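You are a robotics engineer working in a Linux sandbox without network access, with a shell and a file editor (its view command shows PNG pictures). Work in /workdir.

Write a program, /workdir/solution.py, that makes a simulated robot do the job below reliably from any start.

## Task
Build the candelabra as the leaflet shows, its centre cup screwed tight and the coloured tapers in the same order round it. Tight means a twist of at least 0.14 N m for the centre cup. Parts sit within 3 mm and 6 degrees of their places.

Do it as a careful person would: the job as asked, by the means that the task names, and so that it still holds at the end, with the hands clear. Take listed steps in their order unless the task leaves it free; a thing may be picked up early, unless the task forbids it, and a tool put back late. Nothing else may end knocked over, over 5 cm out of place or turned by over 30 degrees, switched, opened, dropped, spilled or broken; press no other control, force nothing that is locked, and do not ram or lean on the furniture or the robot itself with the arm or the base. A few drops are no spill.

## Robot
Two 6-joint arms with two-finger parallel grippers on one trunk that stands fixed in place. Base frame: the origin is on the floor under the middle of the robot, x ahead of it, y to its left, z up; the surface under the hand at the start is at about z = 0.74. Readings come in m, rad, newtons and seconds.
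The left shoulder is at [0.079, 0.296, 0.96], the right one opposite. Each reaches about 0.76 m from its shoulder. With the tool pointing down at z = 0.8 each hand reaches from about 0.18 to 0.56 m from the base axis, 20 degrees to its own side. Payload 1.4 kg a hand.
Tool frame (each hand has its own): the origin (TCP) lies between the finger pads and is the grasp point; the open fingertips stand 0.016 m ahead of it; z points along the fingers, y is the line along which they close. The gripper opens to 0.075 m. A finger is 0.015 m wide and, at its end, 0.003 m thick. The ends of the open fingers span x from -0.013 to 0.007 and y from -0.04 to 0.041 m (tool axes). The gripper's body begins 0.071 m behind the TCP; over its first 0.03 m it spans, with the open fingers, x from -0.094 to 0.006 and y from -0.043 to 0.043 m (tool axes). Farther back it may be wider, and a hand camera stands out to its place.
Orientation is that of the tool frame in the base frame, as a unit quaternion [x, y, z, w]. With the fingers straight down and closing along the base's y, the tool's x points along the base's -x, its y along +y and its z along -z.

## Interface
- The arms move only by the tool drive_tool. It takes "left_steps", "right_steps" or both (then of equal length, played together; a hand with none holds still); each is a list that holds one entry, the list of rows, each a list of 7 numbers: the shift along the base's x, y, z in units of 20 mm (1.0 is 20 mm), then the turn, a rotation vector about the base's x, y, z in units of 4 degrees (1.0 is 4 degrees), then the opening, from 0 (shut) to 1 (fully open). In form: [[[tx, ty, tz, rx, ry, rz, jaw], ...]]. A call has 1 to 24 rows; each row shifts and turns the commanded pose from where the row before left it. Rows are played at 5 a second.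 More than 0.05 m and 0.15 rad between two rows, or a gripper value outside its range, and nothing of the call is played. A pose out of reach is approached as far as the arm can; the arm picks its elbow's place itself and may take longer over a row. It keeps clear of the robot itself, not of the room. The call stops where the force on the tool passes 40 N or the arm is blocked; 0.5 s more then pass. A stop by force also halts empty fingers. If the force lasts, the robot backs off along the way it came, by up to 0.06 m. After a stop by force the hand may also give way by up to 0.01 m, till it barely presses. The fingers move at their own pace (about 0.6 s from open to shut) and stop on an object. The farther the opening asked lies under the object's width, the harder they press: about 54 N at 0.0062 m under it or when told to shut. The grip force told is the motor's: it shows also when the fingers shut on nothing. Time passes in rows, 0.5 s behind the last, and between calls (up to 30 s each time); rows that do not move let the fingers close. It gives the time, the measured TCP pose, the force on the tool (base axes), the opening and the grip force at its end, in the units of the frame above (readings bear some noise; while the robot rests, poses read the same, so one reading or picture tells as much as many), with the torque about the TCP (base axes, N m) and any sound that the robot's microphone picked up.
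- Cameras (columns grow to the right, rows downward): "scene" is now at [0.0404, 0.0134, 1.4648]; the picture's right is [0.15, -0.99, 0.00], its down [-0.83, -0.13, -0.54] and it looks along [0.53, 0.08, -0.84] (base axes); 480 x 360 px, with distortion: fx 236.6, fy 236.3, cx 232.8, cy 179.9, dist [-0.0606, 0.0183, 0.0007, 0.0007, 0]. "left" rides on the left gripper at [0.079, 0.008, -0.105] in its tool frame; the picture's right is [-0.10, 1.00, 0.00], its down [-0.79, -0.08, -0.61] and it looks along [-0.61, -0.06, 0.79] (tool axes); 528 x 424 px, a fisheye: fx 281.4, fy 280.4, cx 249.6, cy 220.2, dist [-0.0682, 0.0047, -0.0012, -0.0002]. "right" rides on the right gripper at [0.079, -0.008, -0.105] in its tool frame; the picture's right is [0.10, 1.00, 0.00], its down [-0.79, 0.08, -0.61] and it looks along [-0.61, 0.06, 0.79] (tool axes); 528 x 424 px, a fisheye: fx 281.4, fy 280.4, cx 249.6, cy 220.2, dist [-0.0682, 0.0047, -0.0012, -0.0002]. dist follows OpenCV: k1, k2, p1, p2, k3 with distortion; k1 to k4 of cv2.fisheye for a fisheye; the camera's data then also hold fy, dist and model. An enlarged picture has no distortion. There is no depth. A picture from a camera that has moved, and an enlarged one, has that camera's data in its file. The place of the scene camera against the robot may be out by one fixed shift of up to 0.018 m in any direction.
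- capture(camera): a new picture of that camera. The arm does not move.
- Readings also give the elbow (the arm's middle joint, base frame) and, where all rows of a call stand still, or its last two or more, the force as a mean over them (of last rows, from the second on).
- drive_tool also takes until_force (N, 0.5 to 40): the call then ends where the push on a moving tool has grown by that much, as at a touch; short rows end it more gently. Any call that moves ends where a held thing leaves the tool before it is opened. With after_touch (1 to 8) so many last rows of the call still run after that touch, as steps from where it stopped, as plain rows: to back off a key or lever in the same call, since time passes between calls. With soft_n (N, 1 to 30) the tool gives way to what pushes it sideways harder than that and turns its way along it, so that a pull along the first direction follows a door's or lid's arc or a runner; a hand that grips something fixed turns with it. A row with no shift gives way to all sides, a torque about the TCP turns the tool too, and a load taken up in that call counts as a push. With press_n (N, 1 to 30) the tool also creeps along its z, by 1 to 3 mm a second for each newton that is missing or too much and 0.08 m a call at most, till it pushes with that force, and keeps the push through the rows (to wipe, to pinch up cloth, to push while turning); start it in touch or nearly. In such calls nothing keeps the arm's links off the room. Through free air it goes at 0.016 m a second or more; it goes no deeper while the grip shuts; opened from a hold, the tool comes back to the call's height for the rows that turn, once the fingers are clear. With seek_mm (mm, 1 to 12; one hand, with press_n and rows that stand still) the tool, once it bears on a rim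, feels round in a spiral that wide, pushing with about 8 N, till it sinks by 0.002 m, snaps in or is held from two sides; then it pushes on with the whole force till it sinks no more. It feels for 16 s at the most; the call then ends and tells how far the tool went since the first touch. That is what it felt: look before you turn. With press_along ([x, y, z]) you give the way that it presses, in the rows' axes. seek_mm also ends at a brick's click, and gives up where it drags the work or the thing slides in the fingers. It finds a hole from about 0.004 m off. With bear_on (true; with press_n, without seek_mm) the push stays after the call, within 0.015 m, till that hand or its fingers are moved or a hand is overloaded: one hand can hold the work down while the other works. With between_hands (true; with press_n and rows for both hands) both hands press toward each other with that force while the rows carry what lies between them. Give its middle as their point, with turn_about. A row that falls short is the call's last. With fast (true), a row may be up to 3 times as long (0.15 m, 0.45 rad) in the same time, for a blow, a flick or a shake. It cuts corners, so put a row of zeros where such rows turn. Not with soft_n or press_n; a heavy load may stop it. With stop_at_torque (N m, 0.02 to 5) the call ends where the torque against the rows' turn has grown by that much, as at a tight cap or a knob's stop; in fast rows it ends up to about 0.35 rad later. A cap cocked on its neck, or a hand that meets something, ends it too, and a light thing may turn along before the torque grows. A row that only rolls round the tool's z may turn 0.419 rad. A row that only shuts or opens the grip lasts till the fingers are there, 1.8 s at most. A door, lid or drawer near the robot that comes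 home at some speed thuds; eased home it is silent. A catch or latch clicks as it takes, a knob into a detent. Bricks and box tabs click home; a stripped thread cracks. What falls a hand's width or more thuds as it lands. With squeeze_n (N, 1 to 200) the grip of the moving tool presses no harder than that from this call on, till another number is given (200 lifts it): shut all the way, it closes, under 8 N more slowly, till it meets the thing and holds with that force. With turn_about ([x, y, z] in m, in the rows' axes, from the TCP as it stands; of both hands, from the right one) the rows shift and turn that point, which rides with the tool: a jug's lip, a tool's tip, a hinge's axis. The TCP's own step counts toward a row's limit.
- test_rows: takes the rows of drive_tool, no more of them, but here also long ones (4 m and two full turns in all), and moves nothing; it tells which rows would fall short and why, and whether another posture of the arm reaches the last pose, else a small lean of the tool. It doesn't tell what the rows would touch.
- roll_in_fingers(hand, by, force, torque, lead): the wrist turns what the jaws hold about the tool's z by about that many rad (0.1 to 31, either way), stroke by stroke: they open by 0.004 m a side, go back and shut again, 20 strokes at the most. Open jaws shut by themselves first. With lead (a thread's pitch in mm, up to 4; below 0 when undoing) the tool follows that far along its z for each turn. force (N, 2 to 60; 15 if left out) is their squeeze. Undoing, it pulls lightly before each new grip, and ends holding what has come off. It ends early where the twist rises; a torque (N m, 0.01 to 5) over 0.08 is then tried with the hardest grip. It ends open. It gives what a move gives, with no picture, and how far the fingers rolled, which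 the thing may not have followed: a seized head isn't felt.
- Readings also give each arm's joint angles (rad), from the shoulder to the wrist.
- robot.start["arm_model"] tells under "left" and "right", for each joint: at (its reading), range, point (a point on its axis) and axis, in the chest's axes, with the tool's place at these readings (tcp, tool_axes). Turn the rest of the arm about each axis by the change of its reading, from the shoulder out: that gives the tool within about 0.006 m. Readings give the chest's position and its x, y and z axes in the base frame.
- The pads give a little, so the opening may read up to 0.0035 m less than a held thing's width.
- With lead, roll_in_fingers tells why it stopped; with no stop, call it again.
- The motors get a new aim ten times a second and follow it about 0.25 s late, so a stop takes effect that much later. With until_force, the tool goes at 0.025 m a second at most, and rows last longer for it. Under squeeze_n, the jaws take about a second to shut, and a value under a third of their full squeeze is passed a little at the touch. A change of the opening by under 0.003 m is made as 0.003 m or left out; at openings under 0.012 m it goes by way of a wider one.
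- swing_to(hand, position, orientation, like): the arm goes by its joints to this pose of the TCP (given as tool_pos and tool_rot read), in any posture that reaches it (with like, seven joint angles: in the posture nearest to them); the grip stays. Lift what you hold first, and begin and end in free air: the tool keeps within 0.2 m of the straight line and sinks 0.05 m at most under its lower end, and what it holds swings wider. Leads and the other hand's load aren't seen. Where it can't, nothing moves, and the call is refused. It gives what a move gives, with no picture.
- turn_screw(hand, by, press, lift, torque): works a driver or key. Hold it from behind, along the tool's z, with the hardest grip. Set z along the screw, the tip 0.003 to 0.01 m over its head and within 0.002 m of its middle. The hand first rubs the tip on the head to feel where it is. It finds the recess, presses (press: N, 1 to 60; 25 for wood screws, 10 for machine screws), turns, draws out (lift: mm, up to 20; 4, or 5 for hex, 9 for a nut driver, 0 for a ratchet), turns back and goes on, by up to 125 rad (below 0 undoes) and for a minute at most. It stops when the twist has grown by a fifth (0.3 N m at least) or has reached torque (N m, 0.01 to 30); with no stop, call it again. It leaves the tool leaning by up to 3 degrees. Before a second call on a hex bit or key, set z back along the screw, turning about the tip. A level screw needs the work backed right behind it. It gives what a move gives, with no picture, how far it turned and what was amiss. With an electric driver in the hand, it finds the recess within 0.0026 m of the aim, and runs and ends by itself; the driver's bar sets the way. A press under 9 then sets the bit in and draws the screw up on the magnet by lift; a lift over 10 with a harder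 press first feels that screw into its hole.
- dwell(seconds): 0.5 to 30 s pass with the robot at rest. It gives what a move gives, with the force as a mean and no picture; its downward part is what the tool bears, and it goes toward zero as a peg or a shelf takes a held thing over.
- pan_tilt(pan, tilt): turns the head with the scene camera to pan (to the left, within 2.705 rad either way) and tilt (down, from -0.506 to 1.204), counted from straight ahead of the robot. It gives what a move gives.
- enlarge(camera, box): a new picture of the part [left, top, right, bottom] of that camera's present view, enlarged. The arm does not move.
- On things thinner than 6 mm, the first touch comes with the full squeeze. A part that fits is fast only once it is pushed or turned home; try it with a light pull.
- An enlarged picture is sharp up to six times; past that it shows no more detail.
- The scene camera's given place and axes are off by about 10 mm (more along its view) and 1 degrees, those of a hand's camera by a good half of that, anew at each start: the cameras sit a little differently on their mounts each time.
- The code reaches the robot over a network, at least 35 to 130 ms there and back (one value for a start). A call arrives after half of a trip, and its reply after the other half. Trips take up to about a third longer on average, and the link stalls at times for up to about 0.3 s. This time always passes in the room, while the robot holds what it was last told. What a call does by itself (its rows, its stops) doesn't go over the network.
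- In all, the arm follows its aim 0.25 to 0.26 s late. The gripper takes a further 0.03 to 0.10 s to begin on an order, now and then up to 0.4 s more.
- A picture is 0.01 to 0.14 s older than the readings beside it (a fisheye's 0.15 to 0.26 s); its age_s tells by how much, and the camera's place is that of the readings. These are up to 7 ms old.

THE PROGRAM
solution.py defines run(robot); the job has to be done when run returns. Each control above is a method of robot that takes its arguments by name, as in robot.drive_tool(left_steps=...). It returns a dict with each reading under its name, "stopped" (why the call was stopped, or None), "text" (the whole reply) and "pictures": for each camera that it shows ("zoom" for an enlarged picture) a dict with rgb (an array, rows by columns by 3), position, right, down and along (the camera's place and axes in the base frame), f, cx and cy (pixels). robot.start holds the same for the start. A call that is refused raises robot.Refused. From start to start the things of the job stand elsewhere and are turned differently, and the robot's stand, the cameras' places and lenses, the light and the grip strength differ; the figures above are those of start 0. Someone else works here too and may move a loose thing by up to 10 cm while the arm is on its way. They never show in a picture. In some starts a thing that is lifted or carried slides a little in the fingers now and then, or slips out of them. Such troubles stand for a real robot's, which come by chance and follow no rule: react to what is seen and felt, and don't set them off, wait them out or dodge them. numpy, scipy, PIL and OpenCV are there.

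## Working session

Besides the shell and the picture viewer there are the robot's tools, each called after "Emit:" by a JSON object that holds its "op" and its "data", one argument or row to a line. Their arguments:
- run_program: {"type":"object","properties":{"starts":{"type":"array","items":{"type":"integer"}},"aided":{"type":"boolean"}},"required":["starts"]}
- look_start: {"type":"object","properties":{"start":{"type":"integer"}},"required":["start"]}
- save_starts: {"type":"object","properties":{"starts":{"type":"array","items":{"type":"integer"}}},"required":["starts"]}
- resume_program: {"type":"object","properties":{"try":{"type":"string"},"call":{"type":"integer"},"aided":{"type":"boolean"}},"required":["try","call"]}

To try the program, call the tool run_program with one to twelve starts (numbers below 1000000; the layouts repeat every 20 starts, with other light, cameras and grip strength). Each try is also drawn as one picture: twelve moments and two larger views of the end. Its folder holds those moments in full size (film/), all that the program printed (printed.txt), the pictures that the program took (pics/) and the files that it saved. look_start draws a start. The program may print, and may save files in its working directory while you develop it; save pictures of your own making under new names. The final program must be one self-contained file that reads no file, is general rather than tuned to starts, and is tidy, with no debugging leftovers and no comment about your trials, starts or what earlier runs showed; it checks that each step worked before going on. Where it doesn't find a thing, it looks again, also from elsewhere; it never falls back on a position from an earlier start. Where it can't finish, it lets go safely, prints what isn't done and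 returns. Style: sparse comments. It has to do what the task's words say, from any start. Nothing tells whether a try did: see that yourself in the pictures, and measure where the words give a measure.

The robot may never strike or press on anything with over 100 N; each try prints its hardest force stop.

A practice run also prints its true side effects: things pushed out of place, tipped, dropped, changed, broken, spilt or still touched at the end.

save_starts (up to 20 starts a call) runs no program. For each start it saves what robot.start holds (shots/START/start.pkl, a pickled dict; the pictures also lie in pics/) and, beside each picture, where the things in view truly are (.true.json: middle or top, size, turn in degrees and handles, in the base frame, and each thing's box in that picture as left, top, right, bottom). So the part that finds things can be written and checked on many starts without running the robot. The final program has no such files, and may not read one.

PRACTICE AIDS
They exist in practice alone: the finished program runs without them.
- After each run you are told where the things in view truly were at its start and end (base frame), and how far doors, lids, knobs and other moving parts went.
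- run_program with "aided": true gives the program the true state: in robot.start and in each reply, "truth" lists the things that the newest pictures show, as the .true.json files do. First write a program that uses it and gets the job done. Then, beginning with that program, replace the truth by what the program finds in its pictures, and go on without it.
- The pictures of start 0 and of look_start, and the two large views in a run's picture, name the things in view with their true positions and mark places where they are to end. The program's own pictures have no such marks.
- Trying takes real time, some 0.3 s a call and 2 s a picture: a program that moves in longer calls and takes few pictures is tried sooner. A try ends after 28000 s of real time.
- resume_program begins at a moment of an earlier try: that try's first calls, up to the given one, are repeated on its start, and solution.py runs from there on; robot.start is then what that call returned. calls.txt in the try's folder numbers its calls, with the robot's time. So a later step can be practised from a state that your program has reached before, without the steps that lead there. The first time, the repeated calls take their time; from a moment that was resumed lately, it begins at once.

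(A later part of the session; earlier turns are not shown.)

Emit:
{"op": "run_program", "data": {
  "starts": [52,53,54,55,56,57,58,59,61,71,66,64]
}}

```text
start 52: the program ran to its end; ended at 1122 s after 773 calls; force stops 0; side effects: none; picture: runs/019_start52/film.png
truly, at the start (base frame, m): candelabra foot middle [0.483, -0.03, 0.794], turned -76.0 degrees; candelabra arm middle [0.321, 0.357, 0.753], turned -44.0 degrees; candelabra arm middle [0.471, 0.359, 0.78], turned 89.0 degrees; candelabra arm middle [0.523, 0.358, 0.78], turned 89.0 degrees; candelabra arm middle [0.575, 0.357, 0.78], turned 89.0 degrees; candelabra arm middle [0.627, 0.355, 0.78], turned 89.0 degrees; drip dish middle [0.383, -0.184, 0.753], turned 39.0 degrees; blue taper middle [0.61, -0.315, 0.807], turned -90.0 degrees; drip dish middle [0.39, -0.315, 0.754], turned -90.0 degrees; teal taper middle [0.55, -0.247, 0.807], turned -90.0 degrees; drip dish middle [0.393, -0.421, 0.754], turned 55.0 degrees; yellow taper middle [0.61, -0.383, 0.807], turned -90.0 degrees; drip dish middle [0.542, -0.181, 0.752], turned 166.0 degrees; orange taper middle [0.55, -0.383, 0.807], turned -90.0 degrees; drip dish middle [0.475, -0.315, 0.754], turned -90.0 degrees; pink taper middle [0.61, -0.247, 0.807], turned -90.0 degrees
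truly, at the end (base frame, m): candelabra foot middle [0.388, 0.076, 0.794], turned -166.0 degrees; candelabra arm middle [0.328, 0.038, 0.839], turned -148.0 degrees; candelabra arm middle [0.414, 0.142, 0.839], turned 68.0 degrees; candelabra arm middle [0.333, 0.122, 0.839], turned 140.0 degrees; candelabra arm middle [0.405, 0.007, 0.839], turned -76.0 degrees; candelabra arm middle [0.459, 0.071, 0.839], turned -4.0 degrees; drip dish middle [0.429, 0.178, 0.858], turned 11.0 degrees; blue taper middle [0.498, 0.069, 0.909], turned -19.0 degrees; drip dish middle [0.296, 0.018, 0.858], turned -43.0 degrees; teal taper middle [0.429, 0.178, 0.909], turned -67.0 degrees; drip dish middle [0.496, 0.068, 0.858], turned 30.0 degrees; yellow taper middle [0.303, 0.147, 0.909], turned -40.0 degrees; drip dish middle [0.388, 0.075, 0.887], turned 131.0 degrees; orange taper middle [0.294, 0.018, 0.909], turned -42.0 degrees; drip dish middle [0.305, 0.147, 0.858], turned -13.0 degrees; pink taper middle [0.415, -0.031, 0.909], turned -90.0 degrees
The candelabra is built.

start 53: the program ran to its end; ended at 1289 s after 884 calls; force stops 0; side effects: none; picture: runs/019_start53/film.png
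truly, at the start (base frame, m): candelabra foot middle [0.469, 0.126, 0.794], turned 169.0 degrees; candelabra arm middle [0.308, 0.452, 0.78], turned 89.0 degrees; candelabra arm middle [0.359, 0.451, 0.78], turned 89.0 degrees; candelabra arm middle [0.411, 0.45, 0.78], turned 89.0 degrees; candelabra arm middle [0.53, 0.52, 0.758], turned -99.0 degrees; candelabra arm middle [0.591, 0.296, 0.765], turned 76.0 degrees; drip dish middle [0.348, -0.052, 0.754], turned 179.0 degrees; blue taper middle [0.556, -0.168, 0.807], turned -91.0 degrees; drip dish middle [0.336, -0.165, 0.754], turned -91.0 degrees; teal taper middle [0.497, -0.099, 0.807], turned -91.0 degrees; drip dish middle [0.331, -0.269, 0.754], turned -145.0 degrees; yellow taper middle [0.555, -0.236, 0.807], turned -91.0 degrees; drip dish middle [0.422, -0.081, 0.754], turned -91.0 degrees; orange taper middle [0.495, -0.235, 0.807], turned -91.0 degrees; drip dish middle [0.425, -0.206, 0.754], turned -95.0 degrees; pink taper middle [0.557, -0.1, 0.807], turned -91.0 degrees
truly, at the end (base frame, m): candelabra foot middle [0.347, 0.144, 0.794], turned 170.0 degrees; candelabra arm middle [0.316, 0.208, 0.839], turned 116.0 degrees; candelabra arm middle [0.276, 0.134, 0.839], turned -172.0 degrees; candelabra arm middle [0.398, 0.193, 0.839], turned 44.0 degrees; candelabra arm middle [0.335, 0.073, 0.839], turned -100.0 degrees; candelabra arm middle [0.41, 0.111, 0.839], turned -28.0 degrees; drip dish middle [0.426, 0.22, 0.858], turned 119.0 degrees; blue taper middle [0.445, 0.092, 0.909], turned -58.0 degrees; drip dish middle [0.33, 0.036, 0.858], turned -39.0 degrees; teal taper middle [0.426, 0.22, 0.909], turned -150.0 degrees; drip dish middle [0.24, 0.129, 0.858], turned -91.0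 degrees; yellow taper middle [0.298, 0.243, 0.909], turned -19.0 degrees; drip dish middle [0.299, 0.241, 0.858], turned -139.0 degrees; orange taper middle [0.238, 0.128, 0.909], turned -9.0 degrees; drip dish middle [0.444, 0.093, 0.858], turned 11.0 degrees; pink taper middle [0.328, 0.035, 0.909], turned -55.0 degrees
The candelabra is built.

start 54: the program ran to its end; ended at 1231 s after 679 calls; force stops 0; side effects: cand arm1 on the floor; picture: runs/019_start54/film.png
truly, at the start (base frame, m): candelabra foot middle [0.506, 0.02, 0.794], turned 127.0 degrees; candelabra arm middle [0.357, 0.354, 0.759], turned -26.0 degrees; candelabra arm middle [0.435, 0.354, 0.78], turned 85.0 degrees; candelabra arm middle [0.487, 0.35, 0.78], turned 85.0 degrees; candelabra arm middle [0.538, 0.345, 0.78], turned 85.0 degrees; candelabra arm middle [0.671, 0.319, 0.753], turned -116.0 degrees; drip dish middle [0.378, -0.257, 0.754], turned -88.0 degrees; blue taper middle [0.601, -0.333, 0.807], turned -88.0 degrees; drip dish middle [0.381, -0.342, 0.754], turned -88.0 degrees; teal taper middle [0.538, -0.267, 0.807], turned -88.0 degrees; drip dish middle [0.385, -0.427, 0.754], turned -88.0 degrees; yellow taper middle [0.604, -0.401, 0.807], turned -88.0 degrees; drip dish middle [0.511, -0.203, 0.752], turned -146.0 degrees; orange taper middle [0.544, -0.403, 0.807], turned -88.0 degrees; drip dish middle [0.466, -0.338, 0.754], turned -88.0 degrees; pink taper middle [0.598, -0.265, 0.807], turned -88.0 degrees
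truly, at the end (base frame, m): candelabra foot middle [0.376, 0.057, 0.794], turned 171.0 degrees; candelabra arm middle [0.306, 0.047, 0.839], turned -171.0 degrees; candelabra arm middle [0.252, 0.137, 0.031], turned -26.0 degrees; candelabra arm middle [0.427, 0.107, 0.839], turned 45.0 degrees; candelabra arm middle [0.344, 0.121, 0.839], turned 117.0 degrees; candelabra arm middle [0.365, -0.013, 0.839], turned -99.0 degrees; drip dish middle [0.378, -0.257, 0.754], turned -88.0 degrees; blue taper middle [0.601, -0.333, 0.807], turned -88.0 degrees; drip dish middle [0.381, -0.342, 0.754], turned -88.0 degrees; teal taper middle [0.538, -0.267, 0.807], turned -88.0 degrees; drip dish middle [0.385, -0.427, 0.754], turned -88.0 degrees; yellow taper middle [0.604, -0.401, 0.807], turned -88.0 degrees; drip dish middle [0.511, -0.203, 0.752], turned -146.0 degrees; orange taper middle [0.544, -0.403, 0.807], turned -88.0 degrees; drip dish middle [0.466, -0.338, 0.754], turned -88.0 degrees; pink taper middle [0.598, -0.265, 0.807], turned -88.0 degrees
Not done: arm not in place, centre cup not in place, dish not in place, dish not

start 55: the program ran to its end; ended at 1052 s after 734 calls; force stops 0; side effects: none; picture: runs/019_start55/film.png
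truly, at the start (base frame, m): candelabra foot middle [0.486, 0.073, 0.794], turned 27.0 degrees; candelabra arm middle [0.336, 0.362, 0.78], turned 87.0 degrees; candelabra arm middle [0.388, 0.359, 0.78], turned 87.0 degrees; candelabra arm middle [0.44, 0.356, 0.78], turned 87.0 degrees; candelabra arm middle [0.492, 0.353, 0.78], turned 87.0 degrees; candelabra arm middle [0.544, 0.35, 0.78], turned 87.0 degrees; drip dish middle [0.326, -0.194, 0.754], turned -89.0 degrees; blue taper middle [0.548, -0.275, 0.807], turned -89.0 degrees; drip dish middle [0.328, -0.279, 0.754], turned -89.0 degrees; teal taper middle [0.487, -0.208, 0.807], turned -89.0 degrees; drip dish middle [0.329, -0.364, 0.754], turned -89.0 degrees; yellow taper middle [0.549, -0.343, 0.807], turned -89.0 degrees; drip dish middle [0.411, -0.193, 0.754], turned -89.0 degrees; orange taper middle [0.489, -0.344, 0.807], turned -89.0 degrees; drip dish middle [0.413, -0.278, 0.754], turned -89.0 degrees; pink taper middle [0.546, -0.207, 0.807], turned -89.0 degrees
truly, at the end (base frame, m): candelabra foot middle [0.348, 0.058, 0.794], turned 65.0 degrees; candelabra arm middle [0.383, -0.004, 0.839], turned -61.0 degrees; candelabra arm middle [0.418, 0.072, 0.839], turned 11.0 degrees; candelabra arm middle [0.3, 0.005, 0.839], turned -133.0 degrees; candelabra arm middle [0.283, 0.088, 0.839], turned 155.0 degrees; candelabra arm middle [0.356, 0.129, 0.839], turned 83.0 degrees; drip dish middle [0.455, 0.078, 0.858], turned -138.0 degrees; blue taper middle [0.456, 0.079, 0.909], turned -35.0 degrees; drip dish middle [0.402, -0.037, 0.858], turned -46.0 degrees; teal taper middle [0.361, 0.167, 0.909], turned -52.0 degrees; drip dish middle [0.249, 0.103, 0.858], turned 7.0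 degrees; yellow taper middle [0.248, 0.104, 0.909], turned -9.0 degrees; drip dish middle [0.36, 0.166, 0.858], turned -55.0 degrees; orange taper middle [0.274, -0.024, 0.909], turned -13.0 degrees; drip dish middle [0.347, 0.058, 0.887], turned -41.0 degrees; pink taper middle [0.402, -0.038, 0.909], turned -90.0 degrees
The candelabra is built.

start 56: the program ran to its end; ended at 380 s after 277 calls; force stops 0; side effects: none; picture: runs/019_start56/film.png
truly, at the start (base frame, m): candelabra foot middle [0.491, 0.184, 0.794], turned 61.0 degrees; candelabra arm middle [0.384, 0.364, 0.758], turned -110.0 degrees; candelabra arm middle [0.443, 0.507, 0.78], turned 90.0 degrees; candelabra arm middle [0.495, 0.507, 0.78], turned 90.0 degrees; candelabra arm middle [0.547, 0.507, 0.78], turned 90.0 degrees; candelabra arm middle [0.661, 0.53, 0.765], turned 99.0 degrees; drip dish middle [0.39, -0.03, 0.754], turned -90.0 degrees; blue taper middle [0.61, -0.115, 0.807], turned -90.0 degrees; drip dish middle [0.39, -0.115, 0.754], turned -90.0 degrees; teal taper middle [0.55, -0.047, 0.807], turned -90.0 degrees; drip dish middle [0.575, -0.247, 0.753], turned -165.0 degrees; yellow taper middle [0.61, -0.183, 0.807], turned -90.0 degrees; drip dish middle [0.475, -0.03, 0.754], turned -90.0 degrees; orange taper middle [0.55, -0.183, 0.807], turned -90.0 degrees; drip dish middle [0.475, -0.115, 0.754], turned -90.0 degrees; pink taper middle [0.61, -0.047, 0.807], turned -90.0 degrees
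truly, at the end (base frame, m): candelabra foot middle [0.399, 0.168, 0.794], turned 50.0 degrees; candelabra arm middle [0.416, 0.099, 0.839], turned -76.0 degrees; candelabra arm middle [0.425, 0.234, 0.839], turned 68.0 degrees; candelabra arm middle [0.344, 0.214, 0.839], turned 140.0 degrees; candelabra arm middle [0.47, 0.163, 0.839], turned -4.0 degrees; candelabra arm middle [0.68, 0.528, 0.753], turned 82.0 degrees; drip dish middle [0.39, -0.03, 0.754], turned -90.0 degrees; blue taper middle [0.61, -0.115, 0.807], turned -90.0 degrees; drip dish middle [0.39, -0.115, 0.754], turned -90.0 degrees; teal taper middle [0.55, -0.047, 0.807], turned -90.0 degrees; drip dish middle [0.575, -0.247, 0.753], turned -165.0 degrees; yellow taper middle [0.61, -0.183, 0.807], turned -90.0 degrees; drip dish middle [0.475, -0.03, 0.754], turned -90.0 degrees; orange taper middle [0.55, -0.183, 0.807], turned -90.0 degrees; drip dish middle [0.475, -0.115, 0.754], turned -90.0 degrees; pink taper middle [0.61, -0.047, 0.807], turned -90.0 degrees
Not done: arm not in place, centre cup not in place, dish not in place, dish not

start 57: the program ran to its end; ended at 1688 s after 1174 calls; force stops 0; side effects: none; picture: runs/019_start57/film.png
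truly, at the start (base frame, m): candelabra foot middle [0.523, 0.034, 0.794], turned 36.0 degrees; candelabra arm middle [0.342, 0.238, 0.76], turned 86.0 degrees; candelabra arm middle [0.357, 0.392, 0.78], turned 86.0 degrees; candelabra arm middle [0.409, 0.388, 0.78], turned 86.0 degrees; candelabra arm middle [0.461, 0.385, 0.78], turned 86.0 degrees; candelabra arm middle [0.609, 0.338, 0.765], turned 109.0 degrees; drip dish middle [0.34, -0.152, 0.754], turned -172.0 degrees; blue taper middle [0.557, -0.27, 0.807], turned -92.0 degrees; drip dish middle [0.338, -0.262, 0.754], turned -92.0 degrees; teal taper middle [0.5, -0.2, 0.807], turned -92.0 degrees; drip dish middle [0.327, -0.391, 0.753], turned 49.0 degrees; yellow taper middle [0.555, -0.338, 0.807], turned -92.0 degrees; drip dish middle [0.426, -0.18, 0.754], turned -92.0 degrees; orange taper middle [0.495, -0.335, 0.807], turned -92.0 degrees; drip dish middle [0.423, -0.265, 0.754], turned -92.0 degrees; pink taper middle [0.56, -0.202, 0.807], turned -92.0 degrees
truly, at the end (base frame, m): candelabra foot middle [0.348, 0.051, 0.794], turned 10.0 degrees; candelabra arm middle [0.317, -0.014, 0.839], turned -116.0 degrees; candelabra arm middle [0.411, 0.084, 0.839], turned 28.0 degrees; candelabra arm middle [0.335, 0.121, 0.839], turned 100.0 degrees; candelabra arm middle [0.277, 0.061, 0.839], turned 172.0 degrees; candelabra arm middle [0.399, 0.002, 0.839], turned -44.0 degrees; drip dish middle [0.427, -0.025, 0.858], turned 145.0 degrees; blue taper middle [0.445, 0.103, 0.909], turned -18.0 degrees; drip dish middle [0.24, 0.067, 0.858], turned 21.0 degrees; teal taper middle [0.328, 0.159, 0.909], turned -34.0 degrees; drip dish middle [0.329, 0.159, 0.858], turned -156.0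 degrees; yellow taper middle [0.238, 0.066, 0.909], turned 7.0 degrees; drip dish middle [0.301, -0.048, 0.858], turned -131.0 degrees; orange taper middle [0.301, -0.048, 0.909], turned -26.0 degrees; drip dish middle [0.348, 0.05, 0.887], turned -34.0 degrees; pink taper middle [0.428, -0.025, 0.909], turned -89.0 degrees
The candelabra is built.

start 58: the program ran to its end; ended at 1693 s after 910 calls; force stops 0; side effects: cand dish0 on the floor; picture: runs/019_start58/film.png
truly, at the start (base frame, m): candelabra foot middle [0.561, -0.061, 0.794], turned 135.0 degrees; candelabra arm middle [0.388, 0.378, 0.78], turned 73.0 degrees; candelabra arm middle [0.438, 0.363, 0.78], turned 73.0 degrees; candelabra arm middle [0.488, 0.348, 0.78], turned 73.0 degrees; candelabra arm middle [0.537, 0.334, 0.78], turned 73.0 degrees; candelabra arm middle [0.587, 0.319, 0.78], turned 73.0 degrees; drip dish middle [0.392, -0.196, 0.754], turned 7.0 degrees; blue taper middle [0.61, -0.315, 0.807], turned -90.0 degrees; drip dish middle [0.39, -0.315, 0.754], turned -90.0 degrees; teal taper middle [0.55, -0.247, 0.807], turned -90.0 degrees; drip dish middle [0.39, -0.4, 0.754], turned -90.0 degrees; yellow taper middle [0.61, -0.383, 0.807], turned -90.0 degrees; drip dish middle [0.475, -0.23, 0.754], turned -90.0 degrees; orange taper middle [0.55, -0.383, 0.807], turned -90.0 degrees; drip dish middle [0.482, -0.321, 0.754], turned 118.0 degrees; pink taper middle [0.61, -0.247, 0.807], turned -90.0 degrees
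truly, at the end (base frame, m): candelabra foot middle [0.407, 0.063, 0.794], turned 110.0 degrees; candelabra arm middle [0.447, 0.123, 0.839], turned 56.0 degrees; candelabra arm middle [0.476, 0.044, 0.839], turned -16.0 degrees; candelabra arm middle [0.41, -0.008, 0.839], turned -88.0 degrees; candelabra arm middle [0.341, 0.038, 0.839], turned -160.0 degrees; candelabra arm middle [0.363, 0.119, 0.839], turned 128.0 degrees; drip dish middle [0.292, -0.227, 0.006], turned -74.0 degrees; blue taper middle [0.61, -0.315, 0.807], turned -90.0 degrees; drip dish middle [0.305, 0.025, 0.858], turned -55.0 degrees; teal taper middle [0.55, -0.247, 0.807], turned -90.0 degrees; drip dish middle [0.34, 0.15, 0.858], turned -21.0 degrees; yellow taper middle [0.61, -0.383, 0.807], turned -90.0 degrees; drip dish middle [0.408, 0.063, 0.887], turned -3.0 degrees; orange taper middle [0.55, -0.383, 0.807], turned -90.0 degrees; drip dish middle [0.513, 0.035, 0.858], turned 159.0 degrees; pink taper middle [0.61, -0.247, 0.807], turned -90.0 degrees
Not done: dish not in place, white not in place, yellow not in place, orange not

start 59: the program ran to its end; ended at 169 s after 166 calls; force stops 0; side effects: none; picture: runs/019_start59/film.png
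truly, at the start (base frame, m): candelabra foot middle [0.494, 0.128, 0.794], turned 172.0 degrees; candelabra arm middle [0.35, 0.525, 0.765], turned 64.0 degrees; candelabra arm middle [0.461, 0.472, 0.78], turned 92.0 degrees; candelabra arm middle [0.513, 0.474, 0.78], turned 92.0 degrees; candelabra arm middle [0.565, 0.476, 0.78], turned 92.0 degrees; candelabra arm middle [0.617, 0.478, 0.78], turned 92.0 degrees; drip dish middle [0.385, -0.162, 0.754], turned -94.0 degrees; blue taper middle [0.61, -0.165, 0.807], turned -90.0 degrees; drip dish middle [0.592, -0.299, 0.752], turned 39.0 degrees; teal taper middle [0.55, -0.097, 0.807], turned -90.0 degrees; drip dish middle [0.393, -0.278, 0.754], turned 46.0 degrees; yellow taper middle [0.61, -0.233, 0.807], turned -90.0 degrees; drip dish middle [0.475, -0.08, 0.754], turned -90.0 degrees; orange taper middle [0.55, -0.233, 0.807], turned -90.0 degrees; drip dish middle [0.475, -0.165, 0.754], turned -90.0 degrees; pink taper middle [0.61, -0.097, 0.807], turned -90.0 degrees
truly, at the end (base frame, m): candelabra foot middle [0.402, 0.103, 0.794], turned 176.0 degrees; candelabra arm middle [0.35, 0.525, 0.765], turned 64.0 degrees; candelabra arm middle [0.461, 0.472, 0.78], turned 92.0 degrees; candelabra arm middle [0.513, 0.474, 0.78], turned 92.0 degrees; candelabra arm middle [0.565, 0.476, 0.78], turned 92.0 degrees; candelabra arm middle [0.438, 0.04, 0.765], turned -70.0 degrees; drip dish middle [0.385, -0.162, 0.754], turned -94.0 degrees; blue taper middle [0.61, -0.165, 0.807], turned -90.0 degrees; drip dish middle [0.592, -0.299, 0.752], turned 39.0 degrees; teal taper middle [0.55, -0.097, 0.807], turned -90.0 degrees; drip dish middle [0.393, -0.278, 0.754], turned 46.0 degrees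; yellow taper middle [0.61, -0.233, 0.807], turned -90.0 degrees; drip dish middle [0.475, -0.08, 0.754], turned -90.0 degrees; orange taper middle [0.55, -0.233, 0.807], turned -90.0 degrees; drip dish middle [0.475, -0.165, 0.754], turned -90.0 degrees; pink taper middle [0.61, -0.097, 0.807], turned -90.0 degrees
Not done: arm not in place, arm not in place, arm not in place, arm not in place

start 61: the program ran to its end; ended at 1121 s after 770 calls; force stops 0; side effects: none; picture: runs/019_start61/film.png
truly, at the start (base frame, m): candelabra foot middle [0.526, -0.028, 0.794], turned -1.0 degrees; candelabra arm middle [0.406, 0.278, 0.78], turned 95.0 degrees; candelabra arm middle [0.457, 0.282, 0.78], turned 95.0 degrees; candelabra arm middle [0.509, 0.287, 0.78], turned 95.0 degrees; candelabra arm middle [0.561, 0.291, 0.78], turned 95.0 degrees; candelabra arm middle [0.613, 0.295, 0.78], turned 95.0 degrees; drip dish middle [0.391, -0.236, 0.754], turned -93.0 degrees; blue taper middle [0.606, -0.333, 0.807], turned -93.0 degrees; drip dish middle [0.386, -0.321, 0.754], turned -93.0 degrees; teal taper middle [0.549, -0.262, 0.807], turned -93.0 degrees; drip dish middle [0.381, -0.406, 0.754], turned -93.0 degrees; yellow taper middle [0.602, -0.401, 0.807], turned -93.0 degrees; drip dish middle [0.475, -0.241, 0.754], turned -93.0 degrees; orange taper middle [0.542, -0.398, 0.807], turned -93.0 degrees; drip dish middle [0.471, -0.326, 0.754], turned -93.0 degrees; pink taper middle [0.609, -0.265, 0.807], turned -93.0 degrees
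truly, at the end (base frame, m): candelabra foot middle [0.391, 0.027, 0.794], turned 2.0 degrees; candelabra arm middle [0.322, 0.047, 0.839], turned 164.0 degrees; candelabra arm middle [0.351, -0.032, 0.839], turned -124.0 degrees; candelabra arm middle [0.388, 0.098, 0.839], turned 92.0 degrees; candelabra arm middle [0.458, 0.051, 0.839], turned 20.0 degrees; candelabra arm middle [0.435, -0.029, 0.839], turned -52.0 degrees; drip dish middle [0.492, 0.064, 0.858], turned -131.0 degrees; blue taper middle [0.494, 0.065, 0.909], turned -25.0 degrees; drip dish middle [0.458, -0.058, 0.858], turned -23.0 degrees; teal taper middle [0.387, 0.137, 0.909], turned -58.0 degrees; drip dish middle [0.286, 0.057, 0.858], turned -33.0 degrees; yellow taper middle [0.285, 0.057, 0.909], turned -29.0 degrees; drip dish middle [0.391, 0.028, 0.887], turned -42.0 degrees; orange taper middle [0.33, -0.065, 0.909], turned -95.0 degrees; drip dish middle [0.387, 0.136, 0.858], turned -16.0 degrees; pink taper middle [0.459, -0.06, 0.909], turned -97.0 degrees
The candelabra is built.

start 71: the program ran to its end; ended at 1082 s after 754 calls; force stops 0; side effects: none; picture: runs/019_start71/film.png
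truly, at the start (base frame, m): candelabra foot middle [0.514, 0.079, 0.794], turned 34.0 degrees; candelabra arm middle [0.4, 0.48, 0.78], turned 74.0 degrees; candelabra arm middle [0.45, 0.466, 0.78], turned 74.0 degrees; candelabra arm middle [0.5, 0.451, 0.78], turned 74.0 degrees; candelabra arm middle [0.55, 0.437, 0.78], turned 74.0 degrees; candelabra arm middle [0.6, 0.422, 0.78], turned 74.0 degrees; drip dish middle [0.386, -0.105, 0.754], turned -64.0 degrees; blue taper middle [0.605, -0.218, 0.807], turned -92.0 degrees; drip dish middle [0.386, -0.21, 0.754], turned -92.0 degrees; teal taper middle [0.548, -0.148, 0.807], turned -92.0 degrees; drip dish middle [0.42, -0.343, 0.753], turned 31.0 degrees; yellow taper middle [0.603, -0.286, 0.807], turned -92.0 degrees; drip dish middle [0.474, -0.128, 0.754], turned -92.0 degrees; orange taper middle [0.543, -0.284, 0.807], turned -92.0 degrees; drip dish middle [0.462, -0.204, 0.754], turned 72.0 degrees; pink taper middle [0.608, -0.15, 0.807], turned -92.0 degrees
truly, at the end (base frame, m): candelabra foot middle [0.376, 0.078, 0.794], turned -33.0 degrees; candelabra arm middle [0.445, 0.059, 0.839], turned -15.0 degrees; candelabra arm middle [0.31, 0.053, 0.839], turned -159.0 degrees; candelabra arm middle [0.38, 0.007, 0.839], turned -87.0 degrees; candelabra arm middle [0.415, 0.138, 0.839], turned 57.0 degrees; candelabra arm middle [0.332, 0.134, 0.839], turned 129.0 degrees; drip dish middle [0.436, 0.169, 0.858], turned -169.0 degrees; blue taper middle [0.273, 0.039, 0.909], turned -9.0 degrees; drip dish middle [0.275, 0.038, 0.858], turned -131.0 degrees; teal taper middle [0.382, -0.032, 0.909], turned -88.0 degrees; drip dish middle [0.308, 0.164, 0.858], turned -161.0 degrees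; yellow taper middle [0.482, 0.049, 0.909], turned -46.0 degrees; drip dish middle [0.482, 0.05, 0.858], turned -33.0 degrees; orange taper middle [0.437, 0.17, 0.909], turned -78.0 degrees; drip dish middle [0.376, 0.078, 0.887], turned 130.0 degrees; pink taper middle [0.307, 0.165, 0.909], turned -21.0 degrees
The candelabra is built.

start 66: the program ran to its end; ended at 1169 s after 856 calls; force stops 0; side effects: none; picture: runs/019_start66/film.png
truly, at the start (base frame, m): candelabra foot middle [0.506, 0.074, 0.794], turned 178.0 degrees; candelabra arm middle [0.338, 0.444, 0.78], turned 103.0 degrees; candelabra arm middle [0.389, 0.456, 0.78], turned 103.0 degrees; candelabra arm middle [0.44, 0.467, 0.78], turned 103.0 degrees; candelabra arm middle [0.49, 0.479, 0.78], turned 103.0 degrees; candelabra arm middle [0.541, 0.491, 0.78], turned 103.0 degrees; drip dish middle [0.34, -0.08, 0.754], turned -90.0 degrees; blue taper middle [0.56, -0.165, 0.807], turned -90.0 degrees; drip dish middle [0.34, -0.165, 0.754], turned -90.0 degrees; teal taper middle [0.5, -0.097, 0.807], turned -90.0 degrees; drip dish middle [0.4, -0.295, 0.753], turned -2.0 degrees; yellow taper middle [0.56, -0.233, 0.807], turned -90.0 degrees; drip dish middle [0.425, -0.08, 0.754], turned -90.0 degrees; orange taper middle [0.5, -0.233, 0.807], turned -90.0 degrees; drip dish middle [0.565, -0.294, 0.754], turned 16.0 degrees; pink taper middle [0.56, -0.097, 0.807], turned -90.0 degrees
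truly, at the end (base frame, m): candelabra foot middle [0.344, 0.116, 0.794], turned -168.0 degrees; candelabra arm middle [0.292, 0.163, 0.839], turned 138.0 degrees; candelabra arm middle [0.359, 0.046, 0.839], turned -78.0 degrees; candelabra arm middle [0.283, 0.08, 0.839], turned -150.0 degrees; candelabra arm middle [0.374, 0.181, 0.839], turned 66.0 degrees; candelabra arm middle [0.415, 0.108, 0.839], turned -6.0 degrees; drip dish middle [0.25, 0.06, 0.858], turned -74.0 degrees; blue taper middle [0.454, 0.104, 0.909], turned -36.0 degrees; drip dish middle [0.389, 0.215, 0.858], turned -129.0 degrees; teal taper middle [0.39, 0.216, 0.909], turned -143.0 degrees; drip dish middle [0.344, 0.115, 0.887], turned 109.0 degrees; yellow taper middle [0.263, 0.189, 0.909], turned -86.0 degrees; drip dish middle [0.454, 0.104, 0.858], turned -163.0 degrees; orange taper middle [0.249, 0.059, 0.909], turned 0.0 degrees; drip dish middle [0.368, 0.009, 0.858], turned -58.0 degrees; pink taper middle [0.367, 0.008, 0.909], turned -78.0 degrees
The candelabra is built.

start 64: the program ran to its end; ended at 1128 s after 793 calls; force stops 0; side effects: none; picture: runs/019_start64/film.png
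truly, at the start (base frame, m): candelabra foot middle [0.501, 0.056, 0.794], turned -163.0 degrees; candelabra arm middle [0.593, 0.494, 0.765], turned 2.0 degrees; candelabra arm middle [0.443, 0.407, 0.78], turned 90.0 degrees; candelabra arm middle [0.495, 0.407, 0.78], turned 90.0 degrees; candelabra arm middle [0.547, 0.407, 0.78], turned 90.0 degrees; candelabra arm middle [0.599, 0.407, 0.78], turned 90.0 degrees; drip dish middle [0.389, -0.082, 0.753], turned 178.0 degrees; blue taper middle [0.61, -0.215, 0.807], turned -90.0 degrees; drip dish middle [0.376, -0.185, 0.754], turned -15.0 degrees; teal taper middle [0.55, -0.147, 0.807], turned -90.0 degrees; drip dish middle [0.491, -0.347, 0.753], turned 3.0 degrees; yellow taper middle [0.61, -0.283, 0.807], turned -90.0 degrees; drip dish middle [0.487, -0.138, 0.754], turned 39.0 degrees; orange taper middle [0.55, -0.283, 0.807], turned -90.0 degrees; drip dish middle [0.471, -0.266, 0.754], turned -66.0 degrees; pink taper middle [0.61, -0.147, 0.807], turned -90.0 degrees
truly, at the end (base frame, m): candelabra foot middle [0.361, 0.102, 0.794], turned -139.0 degrees; candelabra arm middle [0.408, 0.048, 0.839], turned -49.0 degrees; candelabra arm middle [0.427, 0.129, 0.839], turned 23.0 degrees; candelabra arm middle [0.292, 0.118, 0.839], turned 167.0 degrees; candelabra arm middle [0.324, 0.041, 0.839], turned -121.0 degrees; candelabra arm middle [0.355, 0.173, 0.839], turned 95.0 degrees; drip dish middle [0.255, 0.126, 0.858], turned -149.0 degrees; blue taper middle [0.463, 0.144, 0.909], turned -23.0 degrees; drip dish middle [0.353, 0.21, 0.858], turned -57.0 degrees; teal taper middle [0.353, 0.211, 0.909], turned -56.0 degrees; drip dish middle [0.304, 0.008, 0.858], turned 36.0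 degrees; yellow taper middle [0.254, 0.128, 0.909], turned 3.0 degrees; drip dish middle [0.461, 0.144, 0.858], turned 100.0 degrees; orange taper middle [0.303, 0.007, 0.909], turned -32.0 degrees; drip dish middle [0.361, 0.102, 0.887], turned -6.0 degrees; pink taper middle [0.433, 0.018, 0.909], turned -79.0 degrees
The candelabra is built.
```

```bash
cd /workdir; ls; ls src dev; wc -l src/*; ls -d */ | head -50; cat dev/sm.py
```

```text
dev
log.txt
pics
runs
shots
solution.py
src
start0
tmp
dev:
build.py
calib.py
devlib.py
ed.py
ex_base.py
ex_cup.py
ex_log.py
ex_survey.py
ex_t.py
full.py
ov.py
params.py
sm.py
smoke.py
state.py
svtest.py
tiptest.py
zoom.py

src:
10_geom.py
20_shape.py
30_fit.py
40_parts.py
50_hand.py
60_room.py
70_survey.py
80_plan.py
85_work.py
90_job.py
   189 src/10_geom.py
   179 src/20_shape.py
   327 src/30_fit.py
   126 src/40_parts.py
   305 src/50_hand.py
   109 src/60_room.py
   302 src/70_survey.py
   221 src/80_plan.py
   378 src/85_work.py
   275 src/90_job.py
  2411 total
dev/
pics/
runs/
shots/
src/
start0/
tmp/
import sys,re,glob
# compact story of runs
for d in sorted(sum([glob.glob(f'/workdir/runs/{a}*') for a in sys.argv[1:]],[])):
    out=[]; low=[]
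    def flush():
        if low: out.append('('+' '.join(low)+')'); low.clear()
    for l in open(d+'/log.txt'):
        if m:=re.match(r'   next_move (\w)\w+ (.*) at .* tilt (\d+) lean (-?\d+)',l): flush(); out.append('\n %s %s t%s l%s'%(m[1].upper(),m[2],m[3],m[4]))
        elif m:=re.match(r'>> (mount|screw|slide_foot|lay_down) .*call (\d+)',l): flush(); out.append('%s#%s'%(m[1][0],m[2]))
        elif m:=re.match(r'   (?:lower|wiggle) to (\S+): \[(\S+) (\S+) (\S+)\]',l): low.append(l[-2].lower()*('wig' in l)+'%.0f'%float(m[4]))
        elif m:=re.match(r'   mount RESULT .*? (ok|CROOKED)(.*)',l): flush(); out.append(m[1])
        elif m:=re.match(r'LOOK #(\d+) LOST (\w+)',l): flush(); out.append('LOST#%s'%m[1])
        elif m:=re.match(r'PRINT (.*) call (\d+)',l): flush(); out.append('[%s#%s]'%(m[1].replace('Trouble: ','').replace('the ','').replace(' is not where it was expected','?')[:40],m[2]))
        elif m:=re.match(r'SURVEY call (\d+) found (\d+) members (\d+)',l): flush(); out.append('S%s/%s'%(m[2],m[3]))
        elif m:=re.match(r'   twist (\S+) z (\S+) yaw \S+ tq (\S+)',l):
            if float(m[3])>.25: out.append('tq%s@%s'%(m[3],m[2]))
        elif 'sound' in l: flush(); out.append('SOUND'+l.split()[0])
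        elif l.startswith('Traceback'): out.append('CRASH')
    flush(); print(d.split('/')[-1],' '.join(out))
```

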